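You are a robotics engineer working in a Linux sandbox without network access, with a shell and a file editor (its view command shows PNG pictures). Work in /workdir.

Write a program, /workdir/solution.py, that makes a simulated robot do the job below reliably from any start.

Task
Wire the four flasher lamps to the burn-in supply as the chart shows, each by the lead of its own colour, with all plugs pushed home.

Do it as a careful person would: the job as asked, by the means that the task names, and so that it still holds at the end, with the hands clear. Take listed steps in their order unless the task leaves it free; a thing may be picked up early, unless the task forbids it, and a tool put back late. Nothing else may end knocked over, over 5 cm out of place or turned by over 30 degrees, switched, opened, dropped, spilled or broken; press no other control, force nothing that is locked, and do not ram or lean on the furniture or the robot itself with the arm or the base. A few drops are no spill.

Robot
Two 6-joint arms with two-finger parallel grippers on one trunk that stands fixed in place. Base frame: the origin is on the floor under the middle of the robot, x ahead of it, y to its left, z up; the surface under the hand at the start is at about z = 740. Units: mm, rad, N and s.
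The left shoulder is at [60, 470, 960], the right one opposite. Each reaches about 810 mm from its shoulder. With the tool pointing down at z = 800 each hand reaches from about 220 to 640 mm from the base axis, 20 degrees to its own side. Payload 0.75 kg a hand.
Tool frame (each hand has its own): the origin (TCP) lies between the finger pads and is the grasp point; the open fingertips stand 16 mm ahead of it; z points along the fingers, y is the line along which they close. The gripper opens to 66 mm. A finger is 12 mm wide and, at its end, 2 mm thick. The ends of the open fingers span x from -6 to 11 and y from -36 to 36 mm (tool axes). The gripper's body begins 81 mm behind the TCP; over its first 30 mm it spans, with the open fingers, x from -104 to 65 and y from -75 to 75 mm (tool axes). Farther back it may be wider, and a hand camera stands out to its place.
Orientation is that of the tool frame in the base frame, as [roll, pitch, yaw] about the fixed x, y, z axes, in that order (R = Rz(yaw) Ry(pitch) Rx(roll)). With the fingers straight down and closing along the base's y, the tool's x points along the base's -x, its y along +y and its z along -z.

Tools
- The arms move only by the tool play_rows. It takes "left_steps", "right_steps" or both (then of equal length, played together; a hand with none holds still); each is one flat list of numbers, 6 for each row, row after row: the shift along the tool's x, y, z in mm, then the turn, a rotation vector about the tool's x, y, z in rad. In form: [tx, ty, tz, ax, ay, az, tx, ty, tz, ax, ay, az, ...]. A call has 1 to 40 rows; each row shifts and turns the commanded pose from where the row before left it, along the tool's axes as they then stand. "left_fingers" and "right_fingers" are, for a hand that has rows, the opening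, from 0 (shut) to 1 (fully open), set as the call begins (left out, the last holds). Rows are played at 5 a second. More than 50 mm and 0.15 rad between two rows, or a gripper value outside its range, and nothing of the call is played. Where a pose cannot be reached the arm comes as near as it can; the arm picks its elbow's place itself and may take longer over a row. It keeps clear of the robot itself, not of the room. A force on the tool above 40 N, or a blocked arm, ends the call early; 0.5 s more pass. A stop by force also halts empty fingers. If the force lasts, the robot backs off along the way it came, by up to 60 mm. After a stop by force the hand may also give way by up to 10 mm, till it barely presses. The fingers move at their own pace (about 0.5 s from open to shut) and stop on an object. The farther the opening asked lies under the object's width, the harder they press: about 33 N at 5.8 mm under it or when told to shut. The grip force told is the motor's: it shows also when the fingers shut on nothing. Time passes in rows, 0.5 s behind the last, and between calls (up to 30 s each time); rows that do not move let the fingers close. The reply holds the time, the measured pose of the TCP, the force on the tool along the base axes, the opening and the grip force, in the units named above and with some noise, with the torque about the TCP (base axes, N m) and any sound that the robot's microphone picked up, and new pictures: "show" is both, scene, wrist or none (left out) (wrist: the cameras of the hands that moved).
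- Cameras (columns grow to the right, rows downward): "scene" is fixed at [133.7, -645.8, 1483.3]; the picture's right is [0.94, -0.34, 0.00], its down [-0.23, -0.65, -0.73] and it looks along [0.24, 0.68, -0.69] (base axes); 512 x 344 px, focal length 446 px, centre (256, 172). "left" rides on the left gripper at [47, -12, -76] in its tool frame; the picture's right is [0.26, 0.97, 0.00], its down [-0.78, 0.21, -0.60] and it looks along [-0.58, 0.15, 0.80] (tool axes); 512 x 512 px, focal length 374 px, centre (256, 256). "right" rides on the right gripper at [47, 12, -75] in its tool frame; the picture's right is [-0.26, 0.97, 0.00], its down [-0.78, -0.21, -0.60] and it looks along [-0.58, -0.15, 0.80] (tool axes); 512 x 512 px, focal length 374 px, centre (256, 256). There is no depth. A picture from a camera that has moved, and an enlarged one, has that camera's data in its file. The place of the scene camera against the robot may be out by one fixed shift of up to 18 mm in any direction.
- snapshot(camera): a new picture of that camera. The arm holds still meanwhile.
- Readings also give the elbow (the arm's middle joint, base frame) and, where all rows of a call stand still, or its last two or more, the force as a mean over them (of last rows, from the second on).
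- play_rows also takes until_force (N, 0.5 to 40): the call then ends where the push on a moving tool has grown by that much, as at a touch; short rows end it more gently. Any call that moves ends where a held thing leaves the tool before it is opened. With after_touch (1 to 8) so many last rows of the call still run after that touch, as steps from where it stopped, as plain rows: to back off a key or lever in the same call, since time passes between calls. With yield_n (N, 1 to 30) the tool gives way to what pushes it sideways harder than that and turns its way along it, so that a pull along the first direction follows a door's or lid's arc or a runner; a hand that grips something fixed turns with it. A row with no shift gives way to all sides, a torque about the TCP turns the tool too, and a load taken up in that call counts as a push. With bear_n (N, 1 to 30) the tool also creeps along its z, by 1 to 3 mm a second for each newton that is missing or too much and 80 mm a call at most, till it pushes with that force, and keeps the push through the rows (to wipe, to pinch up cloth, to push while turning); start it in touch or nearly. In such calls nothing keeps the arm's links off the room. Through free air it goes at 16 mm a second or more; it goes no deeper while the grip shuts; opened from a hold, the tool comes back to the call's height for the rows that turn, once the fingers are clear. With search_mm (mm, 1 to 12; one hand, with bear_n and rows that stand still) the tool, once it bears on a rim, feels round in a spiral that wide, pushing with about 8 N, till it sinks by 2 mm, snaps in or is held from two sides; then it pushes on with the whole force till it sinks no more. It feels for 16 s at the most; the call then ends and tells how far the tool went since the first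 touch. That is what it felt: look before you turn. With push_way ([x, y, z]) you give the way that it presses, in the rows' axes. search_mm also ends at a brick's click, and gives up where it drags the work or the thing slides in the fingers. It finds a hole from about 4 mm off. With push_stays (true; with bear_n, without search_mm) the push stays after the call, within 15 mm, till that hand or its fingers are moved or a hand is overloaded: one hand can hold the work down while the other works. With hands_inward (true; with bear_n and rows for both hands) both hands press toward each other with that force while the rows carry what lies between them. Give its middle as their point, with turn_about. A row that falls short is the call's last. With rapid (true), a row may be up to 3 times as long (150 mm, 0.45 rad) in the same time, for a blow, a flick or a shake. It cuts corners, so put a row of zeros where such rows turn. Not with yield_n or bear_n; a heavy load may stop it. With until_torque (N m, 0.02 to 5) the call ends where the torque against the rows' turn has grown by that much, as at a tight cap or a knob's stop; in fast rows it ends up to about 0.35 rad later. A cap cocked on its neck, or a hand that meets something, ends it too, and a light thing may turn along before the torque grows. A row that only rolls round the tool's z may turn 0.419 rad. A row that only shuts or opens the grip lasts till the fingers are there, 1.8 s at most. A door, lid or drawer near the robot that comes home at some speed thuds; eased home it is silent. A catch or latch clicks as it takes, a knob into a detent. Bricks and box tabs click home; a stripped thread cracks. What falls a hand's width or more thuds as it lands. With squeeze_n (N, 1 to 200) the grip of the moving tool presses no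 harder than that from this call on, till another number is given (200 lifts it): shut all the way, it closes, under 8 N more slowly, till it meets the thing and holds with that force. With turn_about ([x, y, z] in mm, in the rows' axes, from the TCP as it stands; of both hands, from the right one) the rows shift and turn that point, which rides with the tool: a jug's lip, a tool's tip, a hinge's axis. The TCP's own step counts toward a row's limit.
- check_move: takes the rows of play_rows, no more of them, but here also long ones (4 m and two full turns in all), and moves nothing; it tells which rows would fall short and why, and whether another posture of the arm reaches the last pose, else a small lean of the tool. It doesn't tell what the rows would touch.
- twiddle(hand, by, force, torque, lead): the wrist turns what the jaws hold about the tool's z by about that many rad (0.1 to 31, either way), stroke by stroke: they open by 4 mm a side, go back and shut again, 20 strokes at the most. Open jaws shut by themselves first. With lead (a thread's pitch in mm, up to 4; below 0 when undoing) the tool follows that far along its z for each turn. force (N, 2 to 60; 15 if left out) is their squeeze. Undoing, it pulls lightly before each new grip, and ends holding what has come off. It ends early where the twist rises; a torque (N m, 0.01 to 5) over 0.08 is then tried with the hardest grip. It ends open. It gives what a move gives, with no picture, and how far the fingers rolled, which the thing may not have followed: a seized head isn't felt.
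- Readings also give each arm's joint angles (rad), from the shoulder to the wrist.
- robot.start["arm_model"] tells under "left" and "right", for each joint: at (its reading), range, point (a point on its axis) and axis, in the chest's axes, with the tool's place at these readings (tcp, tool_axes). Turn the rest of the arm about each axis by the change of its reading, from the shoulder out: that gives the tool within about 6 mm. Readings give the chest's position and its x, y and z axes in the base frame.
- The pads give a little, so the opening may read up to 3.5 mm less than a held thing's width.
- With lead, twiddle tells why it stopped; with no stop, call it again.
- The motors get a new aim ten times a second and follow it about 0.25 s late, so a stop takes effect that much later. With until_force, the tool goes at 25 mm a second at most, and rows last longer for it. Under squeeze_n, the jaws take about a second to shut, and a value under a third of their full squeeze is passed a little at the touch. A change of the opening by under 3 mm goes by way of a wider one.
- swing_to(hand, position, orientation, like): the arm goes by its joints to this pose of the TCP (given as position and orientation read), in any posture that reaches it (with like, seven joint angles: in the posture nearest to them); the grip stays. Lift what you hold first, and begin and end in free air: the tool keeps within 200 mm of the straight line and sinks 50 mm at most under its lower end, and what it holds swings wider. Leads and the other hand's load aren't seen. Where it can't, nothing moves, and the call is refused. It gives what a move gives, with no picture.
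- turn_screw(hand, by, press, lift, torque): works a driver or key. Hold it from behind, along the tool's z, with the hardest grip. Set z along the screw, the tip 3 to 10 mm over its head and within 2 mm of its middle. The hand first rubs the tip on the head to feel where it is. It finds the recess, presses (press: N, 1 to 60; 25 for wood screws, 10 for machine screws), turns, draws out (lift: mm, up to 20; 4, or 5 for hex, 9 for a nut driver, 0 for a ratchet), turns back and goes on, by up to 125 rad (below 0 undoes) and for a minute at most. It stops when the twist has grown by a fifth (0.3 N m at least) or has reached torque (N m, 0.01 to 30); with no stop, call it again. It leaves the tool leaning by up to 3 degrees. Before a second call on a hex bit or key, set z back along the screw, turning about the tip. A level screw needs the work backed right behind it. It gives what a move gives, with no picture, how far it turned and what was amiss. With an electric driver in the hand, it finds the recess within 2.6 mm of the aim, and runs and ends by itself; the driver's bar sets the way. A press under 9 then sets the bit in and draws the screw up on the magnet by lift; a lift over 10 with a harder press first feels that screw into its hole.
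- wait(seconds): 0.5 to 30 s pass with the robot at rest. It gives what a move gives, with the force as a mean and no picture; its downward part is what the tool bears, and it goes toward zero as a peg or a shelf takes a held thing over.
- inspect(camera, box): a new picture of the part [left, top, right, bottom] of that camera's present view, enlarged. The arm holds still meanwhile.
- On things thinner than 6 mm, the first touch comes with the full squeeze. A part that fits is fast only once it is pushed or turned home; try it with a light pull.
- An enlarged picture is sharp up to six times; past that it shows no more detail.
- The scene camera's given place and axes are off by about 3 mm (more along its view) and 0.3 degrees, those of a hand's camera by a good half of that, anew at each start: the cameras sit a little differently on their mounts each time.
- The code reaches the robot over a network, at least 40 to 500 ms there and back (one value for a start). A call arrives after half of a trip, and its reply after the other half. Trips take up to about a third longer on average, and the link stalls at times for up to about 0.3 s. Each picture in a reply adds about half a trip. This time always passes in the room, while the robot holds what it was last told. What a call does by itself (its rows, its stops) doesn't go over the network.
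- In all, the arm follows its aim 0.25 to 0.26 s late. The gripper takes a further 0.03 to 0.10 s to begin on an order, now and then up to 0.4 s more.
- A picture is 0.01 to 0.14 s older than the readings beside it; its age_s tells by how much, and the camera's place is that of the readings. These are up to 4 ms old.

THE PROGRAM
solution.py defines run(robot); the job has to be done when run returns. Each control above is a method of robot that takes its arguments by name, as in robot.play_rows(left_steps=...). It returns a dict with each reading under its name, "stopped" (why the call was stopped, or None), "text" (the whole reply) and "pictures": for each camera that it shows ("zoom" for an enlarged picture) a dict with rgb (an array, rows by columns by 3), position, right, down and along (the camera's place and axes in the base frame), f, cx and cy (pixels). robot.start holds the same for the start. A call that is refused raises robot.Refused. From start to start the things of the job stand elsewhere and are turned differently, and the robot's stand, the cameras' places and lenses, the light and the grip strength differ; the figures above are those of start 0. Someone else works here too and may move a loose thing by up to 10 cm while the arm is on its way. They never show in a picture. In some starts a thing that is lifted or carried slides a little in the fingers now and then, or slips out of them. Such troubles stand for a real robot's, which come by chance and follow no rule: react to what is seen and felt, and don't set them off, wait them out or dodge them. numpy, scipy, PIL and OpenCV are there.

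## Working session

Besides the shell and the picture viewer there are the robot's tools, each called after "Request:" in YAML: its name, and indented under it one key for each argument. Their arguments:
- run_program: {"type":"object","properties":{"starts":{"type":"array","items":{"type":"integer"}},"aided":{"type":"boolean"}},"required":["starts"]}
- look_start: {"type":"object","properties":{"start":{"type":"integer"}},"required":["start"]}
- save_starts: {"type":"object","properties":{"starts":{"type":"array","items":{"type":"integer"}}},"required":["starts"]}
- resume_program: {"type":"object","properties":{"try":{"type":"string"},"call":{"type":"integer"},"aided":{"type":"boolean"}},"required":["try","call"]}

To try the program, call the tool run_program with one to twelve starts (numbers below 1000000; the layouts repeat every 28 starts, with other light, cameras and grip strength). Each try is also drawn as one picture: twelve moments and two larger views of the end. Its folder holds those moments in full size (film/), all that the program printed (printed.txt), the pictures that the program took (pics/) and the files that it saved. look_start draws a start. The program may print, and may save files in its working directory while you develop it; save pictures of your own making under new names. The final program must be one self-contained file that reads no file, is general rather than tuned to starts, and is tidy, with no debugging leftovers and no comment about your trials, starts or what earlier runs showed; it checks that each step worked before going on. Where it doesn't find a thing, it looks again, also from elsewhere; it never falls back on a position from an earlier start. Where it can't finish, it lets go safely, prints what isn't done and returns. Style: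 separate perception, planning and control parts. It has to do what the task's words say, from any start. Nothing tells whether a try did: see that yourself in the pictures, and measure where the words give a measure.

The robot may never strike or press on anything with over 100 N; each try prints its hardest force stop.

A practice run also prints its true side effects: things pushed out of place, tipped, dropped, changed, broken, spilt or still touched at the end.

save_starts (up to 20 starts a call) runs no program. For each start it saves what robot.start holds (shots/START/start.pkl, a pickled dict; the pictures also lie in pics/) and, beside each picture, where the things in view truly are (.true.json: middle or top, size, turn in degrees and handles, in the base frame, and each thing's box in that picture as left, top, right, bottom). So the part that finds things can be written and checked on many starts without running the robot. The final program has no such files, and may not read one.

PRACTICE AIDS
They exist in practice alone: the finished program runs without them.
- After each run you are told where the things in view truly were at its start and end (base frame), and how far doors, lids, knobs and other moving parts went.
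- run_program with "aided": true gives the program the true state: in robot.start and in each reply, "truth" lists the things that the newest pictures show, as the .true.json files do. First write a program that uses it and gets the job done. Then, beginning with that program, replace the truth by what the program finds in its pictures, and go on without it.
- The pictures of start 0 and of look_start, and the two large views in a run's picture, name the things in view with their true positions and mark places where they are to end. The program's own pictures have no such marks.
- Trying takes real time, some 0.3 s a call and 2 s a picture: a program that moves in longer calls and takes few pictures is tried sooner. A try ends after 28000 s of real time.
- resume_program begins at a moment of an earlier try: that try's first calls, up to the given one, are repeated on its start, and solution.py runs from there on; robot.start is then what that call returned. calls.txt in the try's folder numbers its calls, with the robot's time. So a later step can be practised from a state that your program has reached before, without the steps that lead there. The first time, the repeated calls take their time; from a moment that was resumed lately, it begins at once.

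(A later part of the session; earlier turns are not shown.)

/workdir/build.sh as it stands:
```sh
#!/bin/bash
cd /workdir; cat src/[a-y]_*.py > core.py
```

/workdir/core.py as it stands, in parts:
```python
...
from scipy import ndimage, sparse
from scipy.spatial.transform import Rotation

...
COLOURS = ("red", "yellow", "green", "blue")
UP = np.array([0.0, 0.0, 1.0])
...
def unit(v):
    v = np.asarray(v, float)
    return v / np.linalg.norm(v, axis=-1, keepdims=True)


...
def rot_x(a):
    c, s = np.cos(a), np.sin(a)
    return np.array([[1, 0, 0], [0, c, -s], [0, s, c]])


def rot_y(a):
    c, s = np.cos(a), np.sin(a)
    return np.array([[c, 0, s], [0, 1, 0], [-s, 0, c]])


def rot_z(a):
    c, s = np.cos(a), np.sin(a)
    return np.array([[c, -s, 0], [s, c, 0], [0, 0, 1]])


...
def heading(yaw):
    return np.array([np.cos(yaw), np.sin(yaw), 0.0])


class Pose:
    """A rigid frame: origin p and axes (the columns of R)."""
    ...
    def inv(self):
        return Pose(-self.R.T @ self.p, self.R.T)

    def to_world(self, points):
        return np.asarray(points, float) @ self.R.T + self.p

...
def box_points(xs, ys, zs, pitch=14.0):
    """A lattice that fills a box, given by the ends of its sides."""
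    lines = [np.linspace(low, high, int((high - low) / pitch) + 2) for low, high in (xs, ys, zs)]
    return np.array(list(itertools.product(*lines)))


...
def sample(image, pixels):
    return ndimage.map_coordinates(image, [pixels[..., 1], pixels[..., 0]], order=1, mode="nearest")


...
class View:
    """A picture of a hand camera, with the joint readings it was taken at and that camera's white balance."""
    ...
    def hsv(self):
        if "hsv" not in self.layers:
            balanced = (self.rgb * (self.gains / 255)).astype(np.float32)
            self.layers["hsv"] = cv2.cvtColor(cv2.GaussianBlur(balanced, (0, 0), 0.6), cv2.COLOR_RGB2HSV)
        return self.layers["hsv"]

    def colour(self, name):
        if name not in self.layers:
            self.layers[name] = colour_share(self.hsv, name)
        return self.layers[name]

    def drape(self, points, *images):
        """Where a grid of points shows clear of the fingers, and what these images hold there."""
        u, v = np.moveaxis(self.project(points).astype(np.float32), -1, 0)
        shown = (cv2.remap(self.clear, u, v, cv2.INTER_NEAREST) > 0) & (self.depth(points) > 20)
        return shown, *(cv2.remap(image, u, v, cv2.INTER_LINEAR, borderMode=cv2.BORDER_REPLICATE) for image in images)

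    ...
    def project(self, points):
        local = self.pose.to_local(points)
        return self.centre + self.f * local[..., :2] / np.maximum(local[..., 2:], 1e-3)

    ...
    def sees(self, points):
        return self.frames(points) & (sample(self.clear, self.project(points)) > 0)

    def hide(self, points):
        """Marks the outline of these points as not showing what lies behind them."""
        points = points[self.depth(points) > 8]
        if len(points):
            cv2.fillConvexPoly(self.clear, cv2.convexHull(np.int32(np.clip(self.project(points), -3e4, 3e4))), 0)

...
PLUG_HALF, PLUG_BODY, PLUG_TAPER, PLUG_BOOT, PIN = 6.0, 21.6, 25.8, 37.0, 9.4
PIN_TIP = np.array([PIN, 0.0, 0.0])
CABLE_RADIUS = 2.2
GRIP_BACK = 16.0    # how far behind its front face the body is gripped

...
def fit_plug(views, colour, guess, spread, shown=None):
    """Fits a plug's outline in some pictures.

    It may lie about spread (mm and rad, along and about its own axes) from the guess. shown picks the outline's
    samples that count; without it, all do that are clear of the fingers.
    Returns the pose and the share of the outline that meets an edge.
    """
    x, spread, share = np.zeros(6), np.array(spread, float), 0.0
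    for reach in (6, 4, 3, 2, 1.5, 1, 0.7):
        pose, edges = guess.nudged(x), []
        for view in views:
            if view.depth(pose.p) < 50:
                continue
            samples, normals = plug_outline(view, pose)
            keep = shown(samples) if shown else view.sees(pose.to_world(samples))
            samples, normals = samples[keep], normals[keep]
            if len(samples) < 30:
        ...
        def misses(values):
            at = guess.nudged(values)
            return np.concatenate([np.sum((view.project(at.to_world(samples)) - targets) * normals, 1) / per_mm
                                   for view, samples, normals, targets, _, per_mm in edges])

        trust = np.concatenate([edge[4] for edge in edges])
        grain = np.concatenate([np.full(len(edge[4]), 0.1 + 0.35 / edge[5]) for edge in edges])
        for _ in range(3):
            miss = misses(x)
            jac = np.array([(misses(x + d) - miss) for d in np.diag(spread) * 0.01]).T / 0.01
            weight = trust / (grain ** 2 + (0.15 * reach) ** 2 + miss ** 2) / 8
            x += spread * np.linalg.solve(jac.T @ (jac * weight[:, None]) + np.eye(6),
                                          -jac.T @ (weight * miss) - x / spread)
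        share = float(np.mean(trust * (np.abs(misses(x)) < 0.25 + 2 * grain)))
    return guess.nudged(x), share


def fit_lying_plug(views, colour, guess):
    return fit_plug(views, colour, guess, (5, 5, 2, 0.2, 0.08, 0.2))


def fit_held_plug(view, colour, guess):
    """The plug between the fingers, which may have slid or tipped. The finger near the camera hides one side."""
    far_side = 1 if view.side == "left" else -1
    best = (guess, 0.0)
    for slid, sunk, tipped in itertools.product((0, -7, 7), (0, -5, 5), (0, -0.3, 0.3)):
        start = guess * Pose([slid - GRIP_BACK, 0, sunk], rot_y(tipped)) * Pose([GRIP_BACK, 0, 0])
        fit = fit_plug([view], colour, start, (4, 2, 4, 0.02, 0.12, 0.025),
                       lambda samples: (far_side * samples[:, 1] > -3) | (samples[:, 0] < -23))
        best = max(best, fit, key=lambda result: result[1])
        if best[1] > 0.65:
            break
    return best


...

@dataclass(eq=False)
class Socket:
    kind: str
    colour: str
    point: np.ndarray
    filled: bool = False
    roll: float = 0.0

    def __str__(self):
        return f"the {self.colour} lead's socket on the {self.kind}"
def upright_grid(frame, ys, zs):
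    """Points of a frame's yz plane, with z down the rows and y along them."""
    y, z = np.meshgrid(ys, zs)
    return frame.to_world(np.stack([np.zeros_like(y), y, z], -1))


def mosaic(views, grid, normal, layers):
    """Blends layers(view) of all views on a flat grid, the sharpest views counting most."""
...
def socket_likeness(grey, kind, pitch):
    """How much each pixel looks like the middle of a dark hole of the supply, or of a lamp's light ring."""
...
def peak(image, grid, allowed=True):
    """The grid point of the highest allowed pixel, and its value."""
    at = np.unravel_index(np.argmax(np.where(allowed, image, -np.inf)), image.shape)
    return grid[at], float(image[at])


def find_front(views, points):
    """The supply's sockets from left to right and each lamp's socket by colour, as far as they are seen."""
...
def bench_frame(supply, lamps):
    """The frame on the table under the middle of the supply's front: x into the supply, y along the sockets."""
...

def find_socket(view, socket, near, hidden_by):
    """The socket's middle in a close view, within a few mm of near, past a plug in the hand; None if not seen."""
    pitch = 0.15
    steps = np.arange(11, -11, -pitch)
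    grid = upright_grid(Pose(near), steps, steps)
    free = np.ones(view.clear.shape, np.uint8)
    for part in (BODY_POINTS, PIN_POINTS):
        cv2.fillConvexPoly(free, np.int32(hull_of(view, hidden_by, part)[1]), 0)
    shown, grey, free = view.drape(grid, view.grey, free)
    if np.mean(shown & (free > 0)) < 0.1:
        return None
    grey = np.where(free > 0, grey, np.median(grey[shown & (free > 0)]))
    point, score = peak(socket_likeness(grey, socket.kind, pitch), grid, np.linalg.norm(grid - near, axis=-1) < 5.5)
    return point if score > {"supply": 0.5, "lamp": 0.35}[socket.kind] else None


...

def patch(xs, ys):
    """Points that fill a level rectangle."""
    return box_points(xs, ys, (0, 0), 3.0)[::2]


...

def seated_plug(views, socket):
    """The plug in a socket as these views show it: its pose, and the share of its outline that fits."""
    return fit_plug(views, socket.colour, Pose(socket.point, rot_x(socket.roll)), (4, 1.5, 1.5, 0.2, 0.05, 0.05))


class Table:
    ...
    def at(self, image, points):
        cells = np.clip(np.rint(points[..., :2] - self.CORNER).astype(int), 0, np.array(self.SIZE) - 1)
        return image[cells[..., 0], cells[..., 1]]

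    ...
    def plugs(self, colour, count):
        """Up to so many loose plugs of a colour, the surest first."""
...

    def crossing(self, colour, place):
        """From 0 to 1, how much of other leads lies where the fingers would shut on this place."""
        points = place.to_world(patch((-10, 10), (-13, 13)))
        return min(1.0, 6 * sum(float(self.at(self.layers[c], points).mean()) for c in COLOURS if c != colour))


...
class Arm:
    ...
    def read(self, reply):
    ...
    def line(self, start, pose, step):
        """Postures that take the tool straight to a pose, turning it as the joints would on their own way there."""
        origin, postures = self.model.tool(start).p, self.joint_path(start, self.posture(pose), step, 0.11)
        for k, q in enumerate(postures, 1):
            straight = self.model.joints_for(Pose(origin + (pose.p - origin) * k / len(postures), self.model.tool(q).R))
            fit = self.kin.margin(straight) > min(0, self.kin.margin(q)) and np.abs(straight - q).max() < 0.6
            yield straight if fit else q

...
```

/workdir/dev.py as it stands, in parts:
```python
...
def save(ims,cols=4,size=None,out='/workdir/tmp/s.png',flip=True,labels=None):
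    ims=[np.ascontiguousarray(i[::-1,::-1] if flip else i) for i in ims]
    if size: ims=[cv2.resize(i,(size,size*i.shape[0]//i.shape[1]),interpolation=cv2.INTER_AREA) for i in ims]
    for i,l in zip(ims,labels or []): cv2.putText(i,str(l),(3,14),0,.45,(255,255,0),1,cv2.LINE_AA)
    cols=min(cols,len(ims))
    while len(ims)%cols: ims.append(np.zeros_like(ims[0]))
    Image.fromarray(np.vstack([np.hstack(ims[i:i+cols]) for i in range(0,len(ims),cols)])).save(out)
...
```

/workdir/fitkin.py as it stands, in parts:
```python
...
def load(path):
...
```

```bash
cd /workdir; cat > sh.py <<'EOF'
"""contact sheet: sh.py run pattern [cols size] [from to]"""
import sys,glob,re; from dev import *
run=sys.argv[1]; pat=sys.argv[2]; cols=int(sys.argv[3]) if len(sys.argv)>3 else 4; size=int(sys.argv[4]) if len(sys.argv)>4 else 320
lo,hi=(int(sys.argv[5]),int(sys.argv[6])) if len(sys.argv)>6 else (0,999)
fs=[f for f in sorted(glob.glob(f'runs/{run}/k*_{pat}.jpg')) if lo<=int(re.search(r'/k(\d+)',f)[1])<=hi]
ims=[np.array(Image.open(f).convert('RGB')) for f in fs]
if pat=='table': ims=[i[:330,130:910] for i in ims]
save(ims,cols,size,flip=False,labels=[f.split('/')[1][4:]+' '+f.split('/')[-1][:4] for f in fs])
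EOF
python sh.py 018_start0 table 3 460 0 48
```

```text
(no output)
```

View /workdir/tmp/s.png

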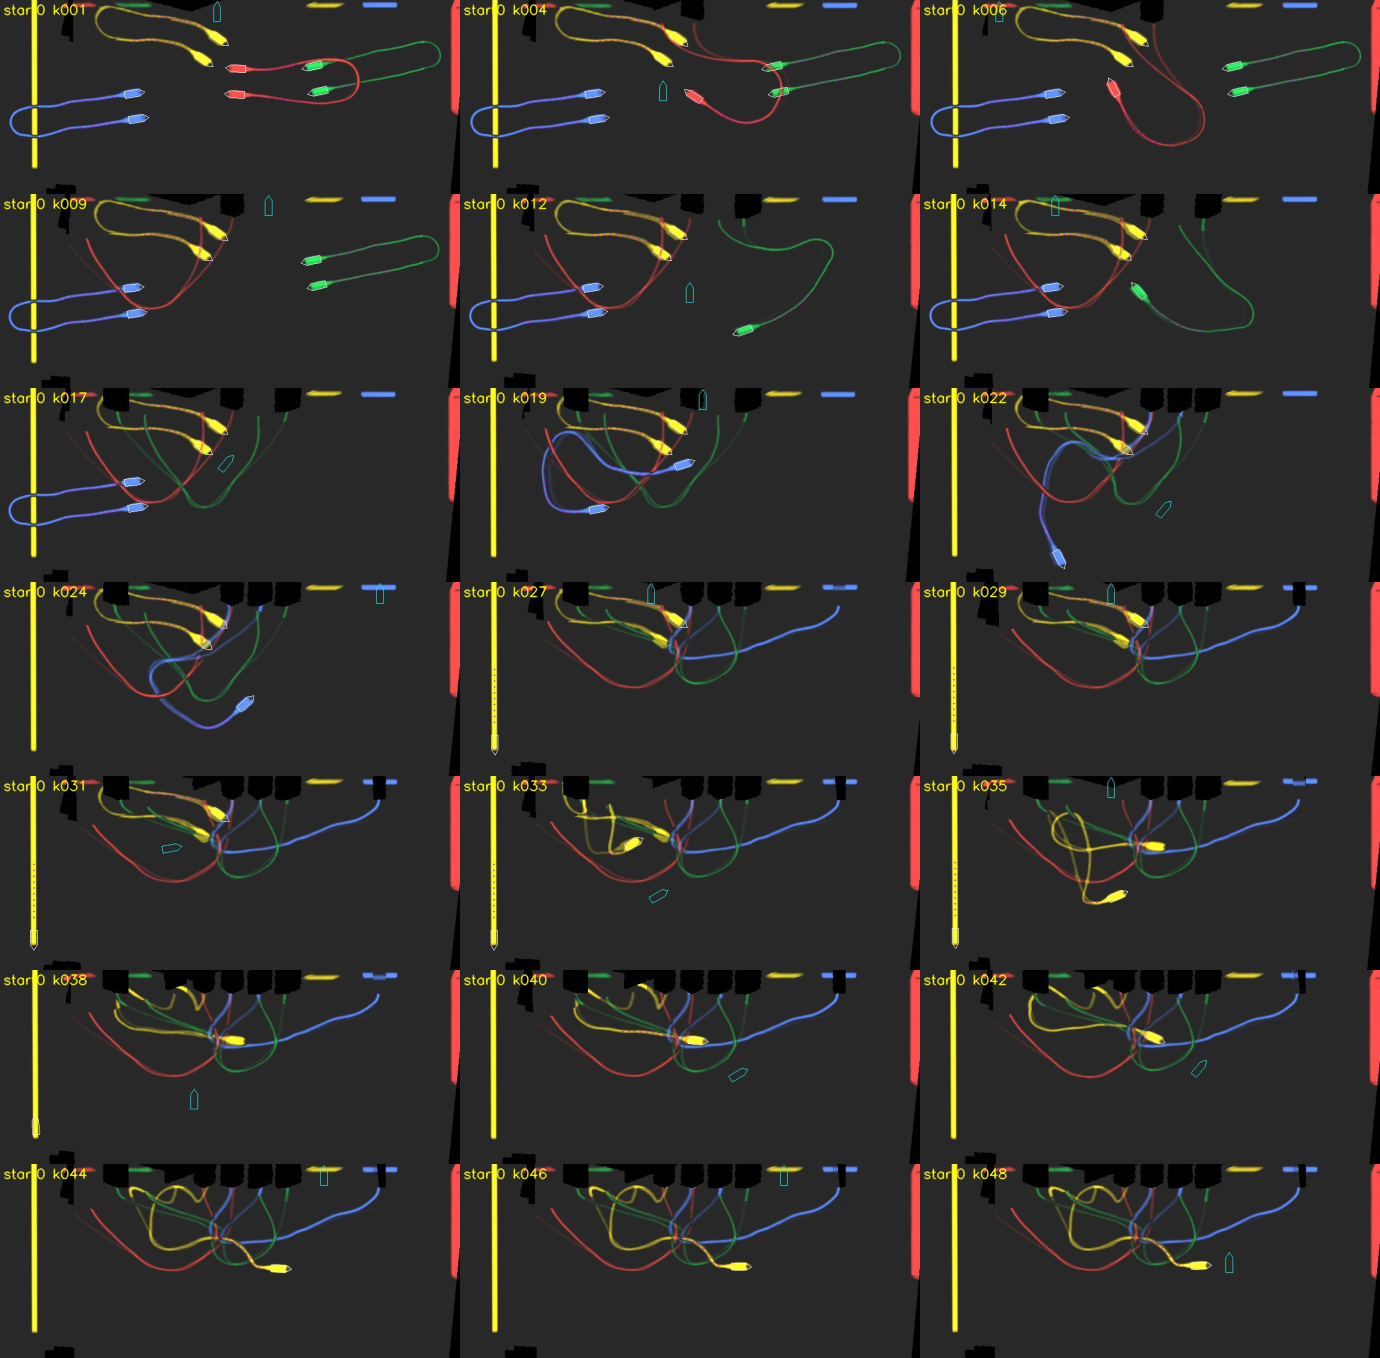

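```bash
cd /workdir; ls shots | tr '\n' ' '; ls shots/0 shots/0/pics; python - <<'EOF'
import json,glob
for s in range(28):
    T={}
    for f in glob.glob(f'shots/{s}/pics/*.true.json')+glob.glob(f'shots/{s}/*.true.json'):
        d=json.load(open(f))
        for t in (d if isinstance(d,list) else d.get('things',d.get('truth',[]))):
            T[(t['name'],tuple(t.get('middle',t.get('top'))))]=t
    print(s,' '.join(f"{n[0]}{'L' if 'lead' in n else ''}({p[0]:.0f},{p[1]:.0f})" for (n,p) in sorted(T) if n.split()[0] in('red','green','blue','yellow') and n.split()[1] in ('plug',)))
EOF
cat t_t.py
```

```text
0 1 10 11 12 13 14 15 16 17 18 19 2 20 21 22 23 24 25 26 27 3 4 5 6 7 8 9 shots/0:
pics
start.pkl

shots/0/pics:
000_left.json
000_left.png
000_left.true.json
000_right.json
000_right.png
000_right.true.json
000_scene.json
000_scene.png
000_scene.true.json
from dev import *
import glob,core
np.set_printoptions(precision=1)
ims=[]
for path in sorted(glob.glob('runs/017*')):
  M,V,P,T=pickle.load(open(path+'/cal.pkl','rb'))
  su,la=find_front(V,P); B=bench_frame(su,la)
  for v in V: v.pose=B.inv()*v.pose
  t=time.time(); tb=Table([V[i] for i in (2,7,8,11,16,17)],[]); PL=[p for c in COLOURS for p in tb.plugs(c,5)]
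  print(path,round(time.time()-t,1),[(p.colour[0],round(p.share,2),round(p.pose.p[2],1)) for p in PL])
  ims.append(draw_table(tb,PL))
save(ims,2,flip=False,size=900)Traceback (most recent call last):
  File "<stdin>", line 7, in <module>
TypeError: 'NoneType' object is not iterable
```

```bash
cd /workdir; head -c 700 shots/0/pics/000_scene.true.json; echo; cat t_p.py; grep -n "cal.pkl" -r --include=*.py . | head
```

```text
{"time_s": 0.0, "things": [{"name": "blue lead", "centre": [336.0, 239.0, 742.0], "corners": [[372.0, 142.0, 746.0], [341.0, 324.0, 742.0], [310.0, 321.0, 742.0], [329.0, 136.0, 746.0]], "top_z": 746.0, "box": [218, 136, 239, 171]}, {"name": "blue plug", "centre": [332.0, 115.0, 746.0], "size": [12.0, 12.0, 46.0], "yaw": 105.0, "tilt": 90, "foot_top_z": [740.0, 752.0], "box": [222, 170, 232, 183]}, {"name": "blue plug", "centre": [375.0, 122.0, 746.0], "size": [12.0, 12.0, 46.0], "yaw": 105.0, "tilt": 90, "foot_top_z": [740.0, 752.0], "box": [238, 164, 248, 177]}, {"name": "yellow lead", "centre": [490.0, 100.0, 742.0], "corners": [[524.0, 175.0, 742.0], [489.0, 184.0, 742.0], [446.0, 18.0, 
from dev import *
import glob,core
np.set_printoptions(precision=1)
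for path in sorted(glob.glob('runs/017*')):
  M,V,P,T=pickle.load(open(path+'/cal.pkl','rb'))
  su,la=find_front(V,P); B=bench_frame(su,la)
  for v in V: v.pose=B.inv()*v.pose
  for m in M.values(): m.base=B.inv()
  S=[Socket(k,c,B.to_local(p)) for c,sp in zip(('yellow','red','blue','green'),su) for k,p in (('supply',sp),('lamp',la[c]))]
  tb=Table([V[i] for i in (2,7,8,11,16,17)],[]); PL=[p for c in COLOURS for p in tb.plugs(c,2)]
  pl=Planner(M,S); t=time.time(); m=pl.next_move(PL,tb)
  print(path,round(time.time()-t,1),m.plug.colour,m.plug.pose.p,m.hold.name,m.socket,m.goal.p,round(m.cost,1))
  usual=tool_on(Pose([-GRIP_BACK,0,0]),.35,0,GRIP_DEPTH).inv()
  print('   ',[[np.round(pl.way_in(s,usual,k),1).tolist() for s in SIDES] for k in sorted(S,key=lambda k:-k.point[1])])
for m in M.values(): m.base=Pose()
t=time.time()
for p in viewpoints(M['left'],'left',np.array([580,0,810]),(340,400,460),5,[M['left'].kin.inverse(mirrored('left', 325, 290, 1065, -1.68, -0.3))]): print(p.p,M['left'].joints_for(p))
print(time.time()-t)
./t_t.py:6:  M,V,P,T=pickle.load(open(path+'/cal.pkl','rb'))
./t_p.py:5:  M,V,P,T=pickle.load(open(path+'/cal.pkl','rb'))
./t_m.py:5:  M,V,P,T=pickle.load(open(path+'/cal.pkl','rb')); t=time.time()
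./t_cal2.py:11:    pickle.dump((M,V,P,T),open(path+'/cal.pkl','wb'))
```

```bash
cd /workdir; cat > t_lay.py <<'EOF'
from dev import *
import json,glob
ims=[]
for s in range(28):
    st=pickle.load(open(f'shots/{s}/start.pkl','rb'))
    x,y=np.meshgrid(np.arange(620,170,-1.5),np.arange(480,-480,-1.5),indexing='ij')
    G=np.stack([x,y,np.full_like(x,743)],-1)
    p=st['pictures']['scene']; v=View(p,'left',None,np.ones(3)); u=v.project(G).astype(np.float32)
    im=cv2.remap(p['rgb'],u[...,0],u[...,1],cv2.INTER_CUBIC)
    cols=dict(red=(255,40,40),yellow=(255,230,0),green=(0,220,60),blue=(60,110,255))
    px=lambda P:np.int32([((480-q[1])/1.5,(620-q[0])/1.5) for q in P])
    for f in glob.glob(f'shots/{s}/pics/*.true.json'):
        for t in json.load(open(f))['things']:
            w=t['name'].split()
            if w[0] in cols and w[1]=='lead' and 'corners' in t: cv2.polylines(im,[px(t['corners'])],True,cols[w[0]],1)
            if w[0] in cols and w[1]=='plug': cv2.circle(im,tuple(px([t['centre']])[0].tolist()),7,cols[w[0]],-1)
    cv2.line(im,(0,280),(640,280),(255,255,255))
    ims.append(im)
save(ims,4,400,flip=False,labels=list(range(28)))
EOF
python t_lay.py
```

```text
(no output)
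```

View /workdir/tmp/s.png

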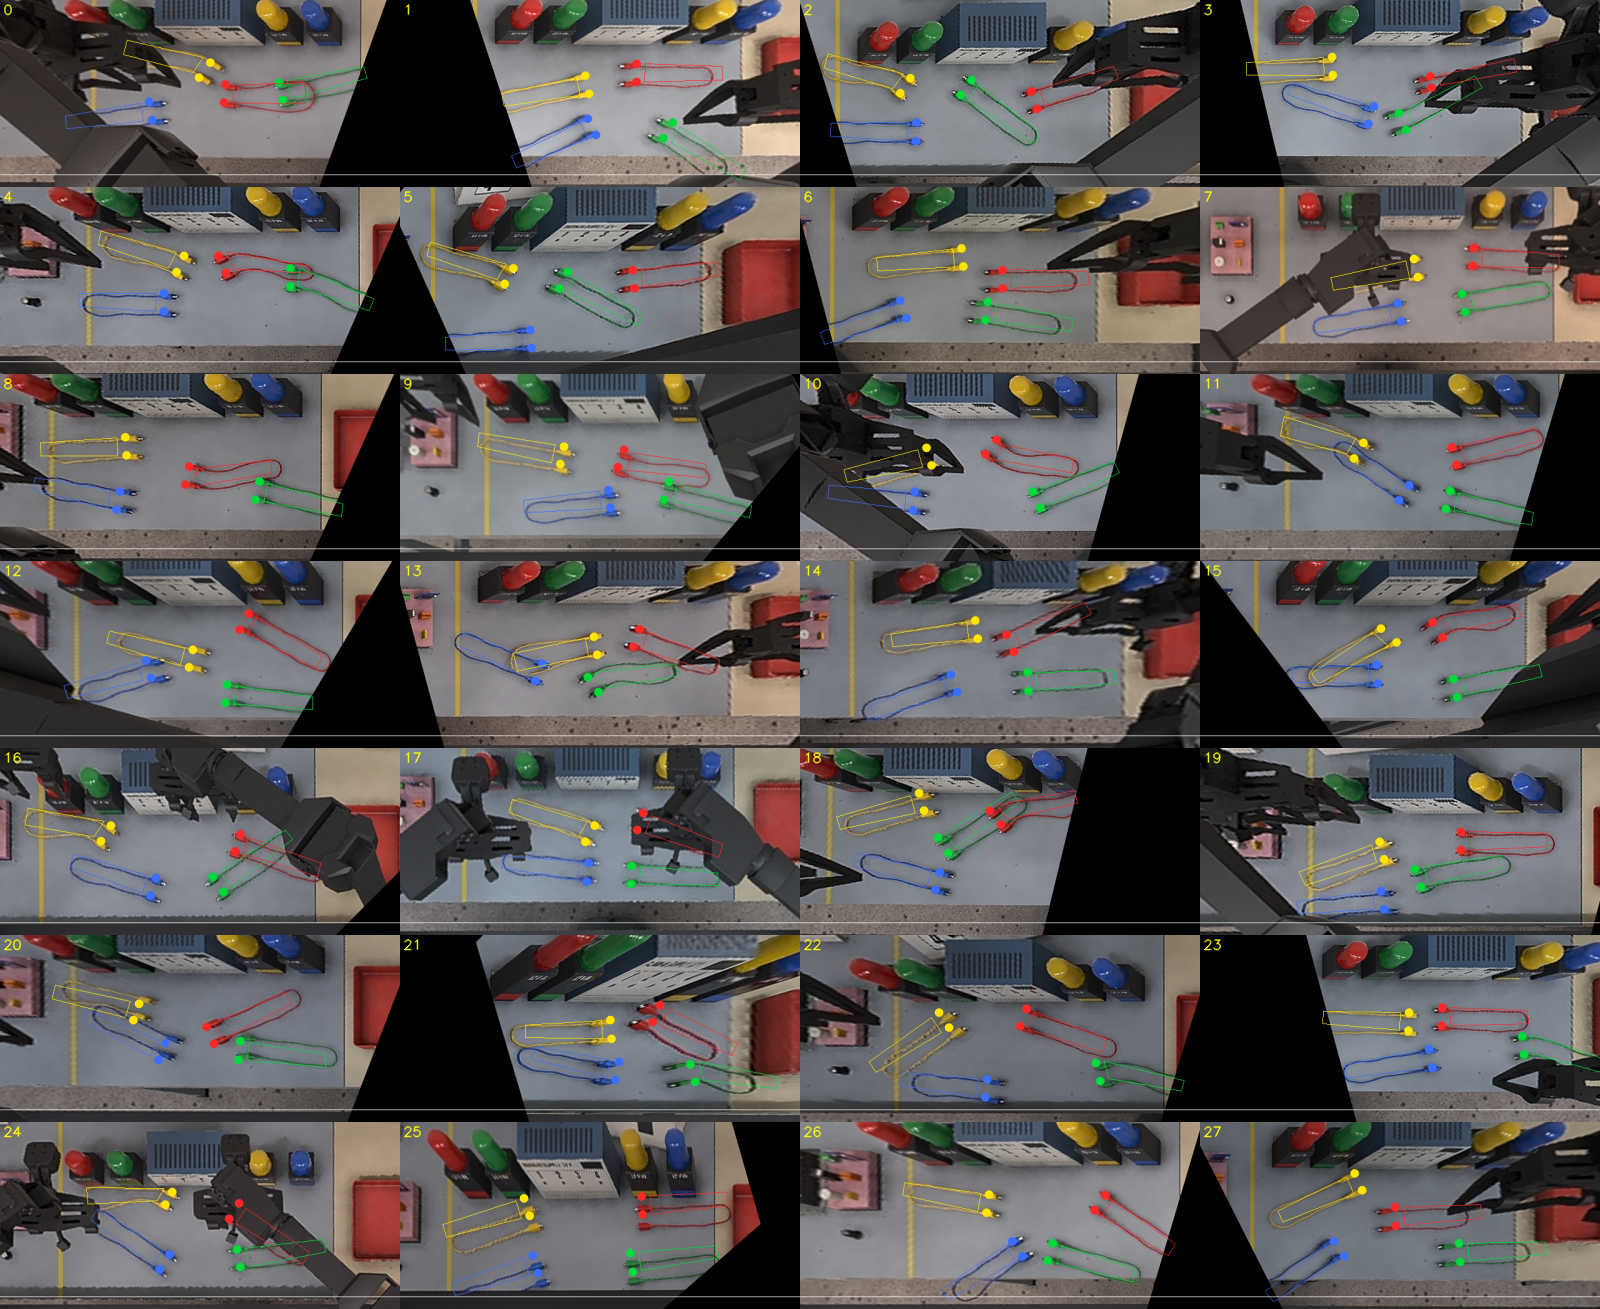

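```bash
cd /workdir; python sh.py 018_start0 sight 4 380; cp tmp/s.png tmp/a.png; python sh.py 018_start0 hover 7 220
```

```text
(no output)
```

View /workdir/tmp/a.png

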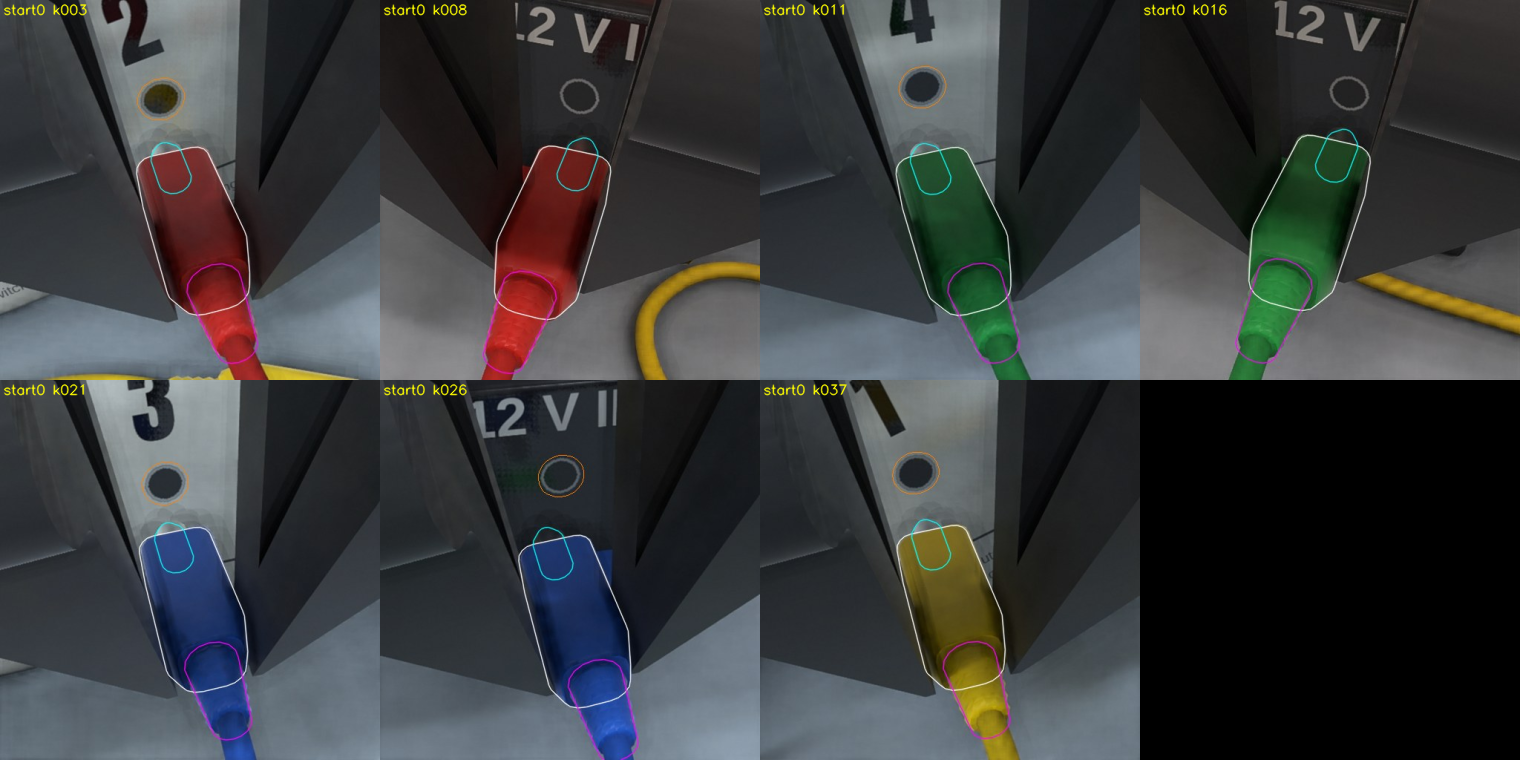

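View /workdir/tmp/s.png

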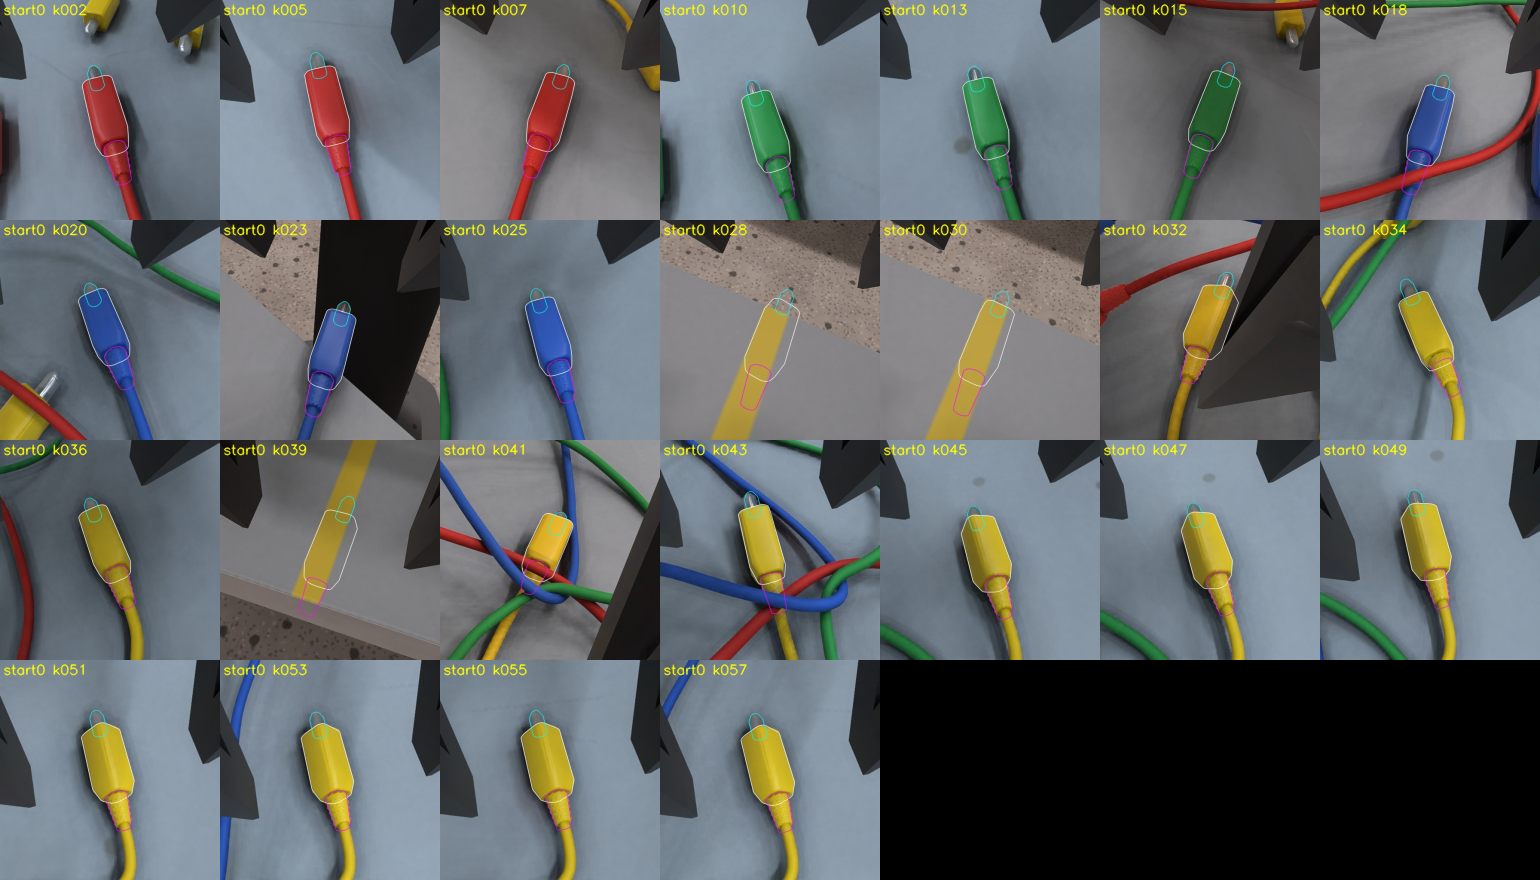

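```bash
cd /workdir; cat > t_h.py <<'EOF'
from dev import *
import core,glob
ims=[];lab=[]
for k,ck in ((3,28),(8,68),(16,134),(26,214)):
    view,pose,hole=pickle.load(open(f'runs/018_start0/k{k:03d}_sight.pkl','rb'))
    S=pickle.load(open(f'runs/018_start0/ck_{ck}.pkl','rb'))[1]['sockets']
    s=min(S,key=lambda s:np.linalg.norm(s.point-pose.p)); near=s.point
    pitch=.15; steps=np.arange(11,-11,-pitch); grid=upright_grid(Pose(near),steps,steps)
    shown,grey=view.drape(grid,view.grey)
    L=socket_likeness(grey,s.kind,pitch)
    print(k,shown.mean(),peak(L,grid)[0]-near,L.max())
    ims+=[np.uint8(np.dstack([grey/grey.max()*255]*2+[shown*128])),np.uint8(np.dstack([np.clip(L,0,1)*255]*3))]
save(ims,8,180,flip=False)
EOF
python t_h.py
```

```text
3 0.15414873432366144 [0.   0.35 0.8 ] 0.98594904
8 0.0 [0.  0.2 0.5] 0.8221869
16 0.0 [0.  0.5 0.2] 0.83461183
26 0.12740062011199038 [ 0.  -0.1  0.2] 0.83634937
```

View /workdir/tmp/s.png

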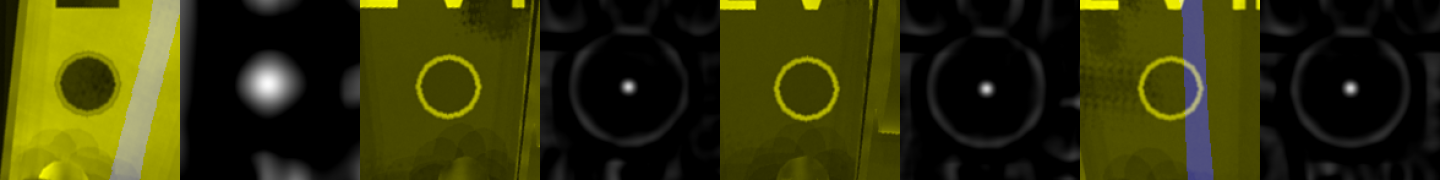

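```bash
cd /workdir; python - <<'EOF'
import re
s=open('src/d_plug.py').read()
s=s.replace('''    x, spread, share = np.zeros(6), np.array(spread, float), 0.0
''','''    x, spread, share = np.zeros(7), np.array([*spread, FRINGE]), 0.0
''')
s=s.replace('''                                   for view, samples, normals, targets, _, per_mm in edges])
''','''                                   for view, samples, normals, targets, _, per_mm in edges]) + values[6]
''')
s=s.replace("+ np.eye(6),","+ np.eye(7),")
s=s.replace('''GRIP_BACK = 16.0''','''FRINGE = 0.2    # about how far a coloured area's edge shows inside or outside the true outline
GRIP_BACK = 16.0''')
open('src/d_plug.py','w').write(s)
EOF
./build.sh; cat > t_h.py <<'EOF'
from dev import *
import core,glob
np.set_printoptions(precision=1)
def colour_of(view,pose):
    px=view.project(pose.to_world([[-10,0,0],[-15,0,0]])); return max(COLOURS,key=lambda c:sample(view.colour(c),px).sum())
for f in sorted(glob.glob('runs/018_start0/k*_hover.pkl'))[:12]+sorted(glob.glob('runs/018_start0/k*_sight.pkl')):
    view,pose,hole=pickle.load(open(f,'rb')); c=colour_of(view,pose); out=[]
    for fr in (1e-3,.3):
        core.FRINGE=fr
        if 'hover' in f:
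            g=Pose([*pose.p[:2],6],pose.R); p,sh=fit_lying_plug([view],c,g); out.append((round(p.p[2],1),round(sh,2)))
        else:
            p,sh=fit_held_plug(view,c,pose); out.append((p.to_world(PIN_TIP)-pose.to_world(PIN_TIP),round(sh,2)))
    print(f[-14:-4],view.side,c,*[str(x) for o in out for x in o])
EOF
python t_h.py
```

```text
k002_hover right red 4.3 0.96 5.1 0.96
k005_hover right red 4.9 1.0 5.4 1.0
k007_hover left red 4.6 0.94 5.4 0.94
k010_hover right green 4.0 0.87 5.2 0.87
k013_hover right green 4.2 0.89 5.1 0.89
k015_hover left green 3.6 0.86 4.8 0.85
k018_hover left blue 4.8 0.82 5.5 0.82
k020_hover right blue 5.5 0.88 5.7 0.88
k023_hover left blue 6.8 0.93 5.9 0.93
k025_hover right blue 5.3 0.89 5.7 0.89
k028_hover left yellow 4.9 0.27 5.7 0.32
k030_hover left yellow 6.0 0.34 6.0 0.32
k003_sight right red [-0.4  0.1  0.1] 0.99 [-0.   0.1 -0.2] 0.98
k008_sight left red [-0.  -0.   0.1] 0.95 [ 0.1 -0.  -0. ] 0.95
k011_sight right green [-0.5  0.2  0.2] 0.86 [-0.3  0.2  0. ] 0.86
k016_sight left green [-0.4 -0.2  0.2] 0.82 [-0.3 -0.1  0.1] 0.82
k021_sight right blue [ 0.3 -0.1 -0. ] 0.81 [ 0.3 -0.1 -0. ] 0.81
k026_sight right blue [-0.2  0.1  0.1] 0.87 [-0.   0.1 -0.1] 0.87
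k037_sight right yellow [ 0.3 -0.  -0.1] 0.95 [ 0.6  0.  -0.4] 0.95
```

```bash
cd /workdir; python - <<'EOF'
def sub(path,*pairs):
    s=open(path).read()
    for a,b in zip(pairs[::2],pairs[1::2]):
        assert s.count(a)==1,(path,a,s.count(a))
        s=s.replace(a,b)
    open(path,'w').write(s)
open('ed.py','w').write('''def sub(path,*pairs):
    s=open(path).read()
    for a,b in zip(pairs[::2],pairs[1::2]):
        assert s.count(a)==1,(path,a,s.count(a))
        s=s.replace(a,b)
    open(path,'w').write(s)
def cut(path,start,end,new):
    s=open(path).read(); i=s.index(start); j=s.index(end,i) if end else len(s)
    open(path,'w').write(s[:i]+new+s[j:])
''')
from ed import cut
sub('src/a_base.py','from scipy.spatial.transform import Rotation','from scipy.sparse.csgraph import dijkstra\nfrom scipy.spatial import cKDTree\nfrom scipy.spatial.transform import Rotation')
sub('src/d_plug.py','FRINGE = 0.2','FRINGE = 0.3')
cut('src/d_plug.py','def fit_held_plug',None,'''def fit_held_plug(view, colour, guess, askew):
    """The plug between the fingers, which may have slid or tipped, or be askew: held by two of its edges.

    The finger near the camera hides one side. The pose leaves out the turn about the pin.
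    """
    far_side = 1 if view.side == "left" else -1
    best = (guess, 0.0)
    for slid, sunk, tipped in itertools.product((0, -7, 7), (0, -5, 5), (0, -0.3, 0.3)):
        for twist in (-0.6, 0.6) if askew else (0,):
            start = guess * Pose([slid - GRIP_BACK, 0, sunk], rot_y(tipped) @ rot_x(twist)) * Pose([GRIP_BACK, 0, 0])
            pose, share = fit_plug([view], colour, start, (4, 2, 4, 0.15 if askew else 0.02, 0.12, 0.025),
                                   lambda samples: (far_side * (samples @ rot_x(twist)[1]) > -3) | (samples[:, 0] < -23))
            if share > best[1]:
                best = (Pose(pose.p, aligned(guess.R, pose.R[:, 0])), share)
        if best[1] > 0.65:
            break
    return best


def aligned(axes, along):
    """These axes after the least turn that lays their x along a direction."""
    across = unit(np.cross(axes[:, 2], along))
    return np.array([along, across, np.cross(along, across)]).T


''')
cut('src/e_fixture.py','def find_socket',None,'''def find_socket(view, socket, near):
    """The socket's middle in a close view, within a few mm of near; None if it does not show."""
    pitch = 0.15
    steps = np.arange(11, -11, -pitch)
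    grid = upright_grid(Pose(near), steps, steps)
    likeness = socket_likeness(view.drape(grid, view.grey)[1], socket.kind, pitch)
    point, score = peak(likeness, grid, np.linalg.norm(grid - near, axis=-1) < 5.5)
    return point if score > {"supply": 0.7, "lamp": 0.45}[socket.kind] else None


''')
cut('src/f_table.py','@dataclass(eq=False)','def patch','''@dataclass(eq=False)
class Plug:
    """A loose plug. With no share of its outline seen, it only stands for one, at the end of its cable."""
    colour: str
    pose: Pose
    share: float = 0.0


''')
cut('src/f_table.py','def seated_plug','    def at(','''def shows_empty(views, socket):
    """Whether these views show no plug before a socket."""
    points = socket.point + patch((-22, -4), (-3, 3))
    shares = [sample(view.colour(socket.colour), view.project(points)).mean()
              for view in views if view.sees(points).all()]
    return max(shares, default=1.0) < 0.2


def seated_plug(views, socket):
    """The plug in a socket as these views show it: its pose, and the share of its outline that fits."""
    return fit_plug(views, socket.colour, Pose(socket.point, rot_x(socket.roll)), (4, 1.5, 1.5, 0.3, 0.05, 0.05))


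def find_cable(view, colour, place):
    """A place on a cable, shifted across it to where a close view shows it; None if that shows no cable there."""
    x, y = np.meshgrid(np.arange(-5, 6.0), np.arange(-10, 10.1, 0.5))
    shares = sample(view.colour(colour), view.project(place.to_world(np.stack([x, y, 0 * x], -1)))).mean(1)
    shares = ndimage.gaussian_filter1d(shares, 3)
    return place * Pose([0, y[shares.argmax(), 0], 0]) if shares.max() > 0.35 else None


def floor_marks(layer):
    """Where a colour forms a long band that is wider than a cable, as tape on the table does."""
    return np.any([ndimage.maximum_filter(ndimage.uniform_filter(layer, size) > 0.7, np.add(size, 8))
                   for size in ((121, 9), (9, 121))], 0)


class Table:
    """A plan of the table in the bench frame, a pixel to the mm, with a layer for each lead's colour."""

    CORNER, SIZE = np.array([-380, -520]), (376, 1040)

    def __init__(self, views, sockets):
        self.views = views
        for view, socket in itertools.product(views, sockets):
            if socket.filled:
                view.hide(socket.point + box_points((-PLUG_BOOT, 0), (-9, 9), (-9, 9)))
        x, y = np.indices(self.SIZE) + self.CORNER[:, None, None]
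        self.grid = np.stack([x, y, np.full(self.SIZE, PLUG_HALF)], -1)
        layers, self.seen = mosaic(views, self.grid, UP, lambda view: [view.colour(c) for c in COLOURS])
        self.unmarked = np.array([~floor_marks(layer) for layer in layers])
        layers = layers * self.unmarked
        self.layers = dict(zip(COLOURS, layers))
        self.room = ndimage.distance_transform_edt(self.seen & (ndimage.uniform_filter(layers.max(0), 3) < 0.25))

''')
sub('src/f_table.py','''    def crossing(self''','''    def loose_end(self, colour, known_end):
        """A stand-in for a plug that doesn't show, where its cable ends that comes from the known end; or None."""
        cells = self.grid[::3, ::3][ndimage.uniform_filter(self.layers[colour], 3)[::3, ::3] > 0.3]
        cells = cells[(cells[:, 0] < -12) & (np.abs(cells[:, 1]) < 420)]
        if len(cells) < 20:
            return None
        tree = cKDTree(cells)
        graph = tree.sparse_distance_matrix(tree, 24, output_type="coo_matrix").tocsr()
        start = tree.query(np.median(cells, 0) if known_end is None else known_end)[1]
        lengths, before = dijkstra(graph.power(1.3), indices=start, return_predecessors=True)
        end = back = np.argmax(np.where(np.isfinite(lengths), lengths, -1))
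        while before[back] >= 0 and np.linalg.norm(cells[end] - cells[back]) < 25:
            back = before[back]
        if back == end:
            return None
        x, y, _ = cells[end] - cells[back]
        return Plug(colour, Pose(cells[end], rot_z(np.arctan2(y, x))) * Pose([PLUG_BOOT - 5, 0, 0]))

    def overlaps(self):
        """The pairs (lower, upper) of leads where the upper one's colour shows in a gap of the lower one's."""
        ways = np.array([heading(yaw) for yaw in np.linspace(0, np.pi, 12, endpoint=False)])
        counts = Counter()
        for view in self.views:
            shown, *layers = view.drape(self.grid, *[view.colour(c) for c in COLOURS])
            masks = dict(zip(COLOURS, shown & self.unmarked & (np.array(layers) > 0.45)))
            for lower, upper in itertools.permutations(COLOURS, 2):
                points = self.grid[masks[upper] & ndimage.maximum_filter(masks[lower], 17)][:, None]
                spanned = [np.all([self.at(masks[lower], points + way * ways) for way in (-gap - 5, -gap, gap, gap + 5)], 0)
                           for gap in (6, 10)]
                counts[lower, upper] += int(np.any(spanned, (0, 2)).sum())
        return {pair for pair, count in counts.items() if count >= max(8, counts[pair[::-1]] / 3)}

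    def crossing(self''')
EOF
./build.sh; cat > t_o.py <<'EOF'
from dev import *
import core,glob
for f in sorted(glob.glob('runs/018_start0/k*_table.pkl'))[:19]:
    V,S,pl=pickle.load(open(f,'rb')); t=time.time(); tb=Table(V,S); o=tb.overlaps()
    PL=tb.plugs('yellow',4)
    known=next((s.point-[40,0,0] for s in S if s.colour=='yellow' and s.filled),PL[0].pose.p if PL else None); e=tb.loose_end('yellow',known)
    print(f[-14:-10],round(time.time()-t,1),sorted(a[0]+'<'+b[0] for a,b in o),[(p.pose.p[:2].round().tolist(),round(p.share,2)) for p in PL],e and (e.pose.p[:2].round(),round(e.pose.yaw*57.3)))
for path in sorted(glob.glob('runs/017*')):
  M,V,P,T=pickle.load(open(path+'/cal.pkl','rb'))
  su,la=find_front(V,P); B=bench_frame(su,la)
  for v in V: v.pose=B.inv()*v.pose
  tb=Table([V[i] for i in (2,7,11,16)],[]); print(path,tb.overlaps())
EOF
python t_o.py
```

```text
k001 0.4 [] [([-96.0, 36.0], 0.95), ([-61.0, 10.0], 0.95)] (array([ 17., 231.]), 13)
k004 0.4 ['g<r', 'r<y', 'y<r'] [([-61.0, 10.0], 0.98), ([-97.0, 36.0], 0.98)] (array([-10., 184.]), 84)
k006 0.3 ['y<r'] [([-96.0, 36.0], 0.97), ([-61.0, 10.0], 0.96)] (array([ 17., 231.]), 13)
k009 0.3 ['b<r', 'y<r'] [([-62.0, 11.0], 0.92), ([-97.0, 37.0], 0.84)] (array([-10., 184.]), 84)
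k012 0.3 ['b<r', 'y<r'] [([-61.0, 12.0], 0.95), ([-96.0, 38.0], 0.92)] (array([-10., 184.]), 84)
k014 0.3 ['b<r', 'y<r'] [([-60.0, 12.0], 0.93), ([-95.0, 38.0], 0.93)] (array([-10., 184.]), 84)
k017 0.3 ['b<r', 'y<r'] [([-61.0, 11.0], 0.98), ([-97.0, 37.0], 0.93)] (array([-10., 187.]), 84)
k019 0.3 ['b<r', 'r<b', 'y<r'] [([-61.0, 12.0], 1.0), ([-97.0, 37.0], 0.93)] (array([ -7., 189.]), 77)
k022 0.3 ['r<b', 'y<r'] [([-61.0, 11.0], 0.91), ([-97.0, 36.0], 0.77)] (array([-10., 184.]), 84)
k024 0.3 ['y<r'] [([-62.0, 12.0], 0.89), ([-97.0, 37.0], 0.78)] (array([-10., 187.]), 84)
k027 0.3 ['b<g', 'r<b', 'y<g', 'y<r'] [([-61.0, 11.0], 0.87), ([-96.0, 37.0], 0.67)] (array([-10., 184.]), 84)
k029 0.3 ['b<g', 'r<b', 'y<g', 'y<r'] [([-61.0, 9.0], 0.88), ([-96.0, 35.0], 0.67)] (array([-10., 181.]), 84)
k031 0.3 ['b<g', 'r<b', 'y<g', 'y<r'] [([-60.0, 9.0], 0.87), ([-96.0, 35.0], 0.66)] (array([-10., 181.]), 84)
k033 0.3 ['b<g', 'y<g'] [([-98.0, 87.0], 0.71), ([-96.0, 34.0], 0.65)] (array([-125.,   20.]), -139)
k035 0.3 ['b<g'] [([-188.0, 46.0], 1.0), ([-110.0, -23.0], 0.66)] (array([-124.,  -55.]), -111)
k038 0.3 ['b<g'] [([-110.0, -22.0], 0.67)] (array([  2., 112.]), 54)
k040 0.3 ['b<g'] [([-110.0, -22.0], 0.9)] (array([  3., 113.]), 58)
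k042 0.3 ['b<g', 'r<b', 'y<b', 'y<r'] [([-108.0, -18.0], 0.8)] (array([-31., 127.]), 84)
k044 0.3 ['b<g'] [([-167.0, -95.0], 0.98)] (array([-177., -128.]), -103)
runs/017_start1 set()
runs/017_start12 set()
runs/017_start18 set()
runs/017_start2 set()
runs/017_start21 set()
runs/017_start22 set()
runs/017_start23 set()
runs/017_start5 set()
```

```bash
cd /workdir; cat > t_o2.py <<'EOF'
from dev import *
import core,glob
V,S,pl=pickle.load(open('runs/018_start0/k001_table.pkl','rb')); tb=Table(V,S)
ims=[]
for v in V:
    sh,rgb,g,r,y=v.drape(tb.grid,v.rgb,v.colour('green'),v.colour('red'),v.colour('yellow'))
    c=(slice(200,320),slice(230,430))
    ims+=[rgb[c],np.uint8(np.dstack([r,g,y])[c]*255)]
    print(np.round(g[c][:,30].max(),2),np.round(r[c][:,190].max(),2), v.hsv[...,2].mean())
save(ims,2,700)
EOF
python t_o2.py
```

```text
0.25 0.62 0.3063223
0.57 0.7 0.41432357
```

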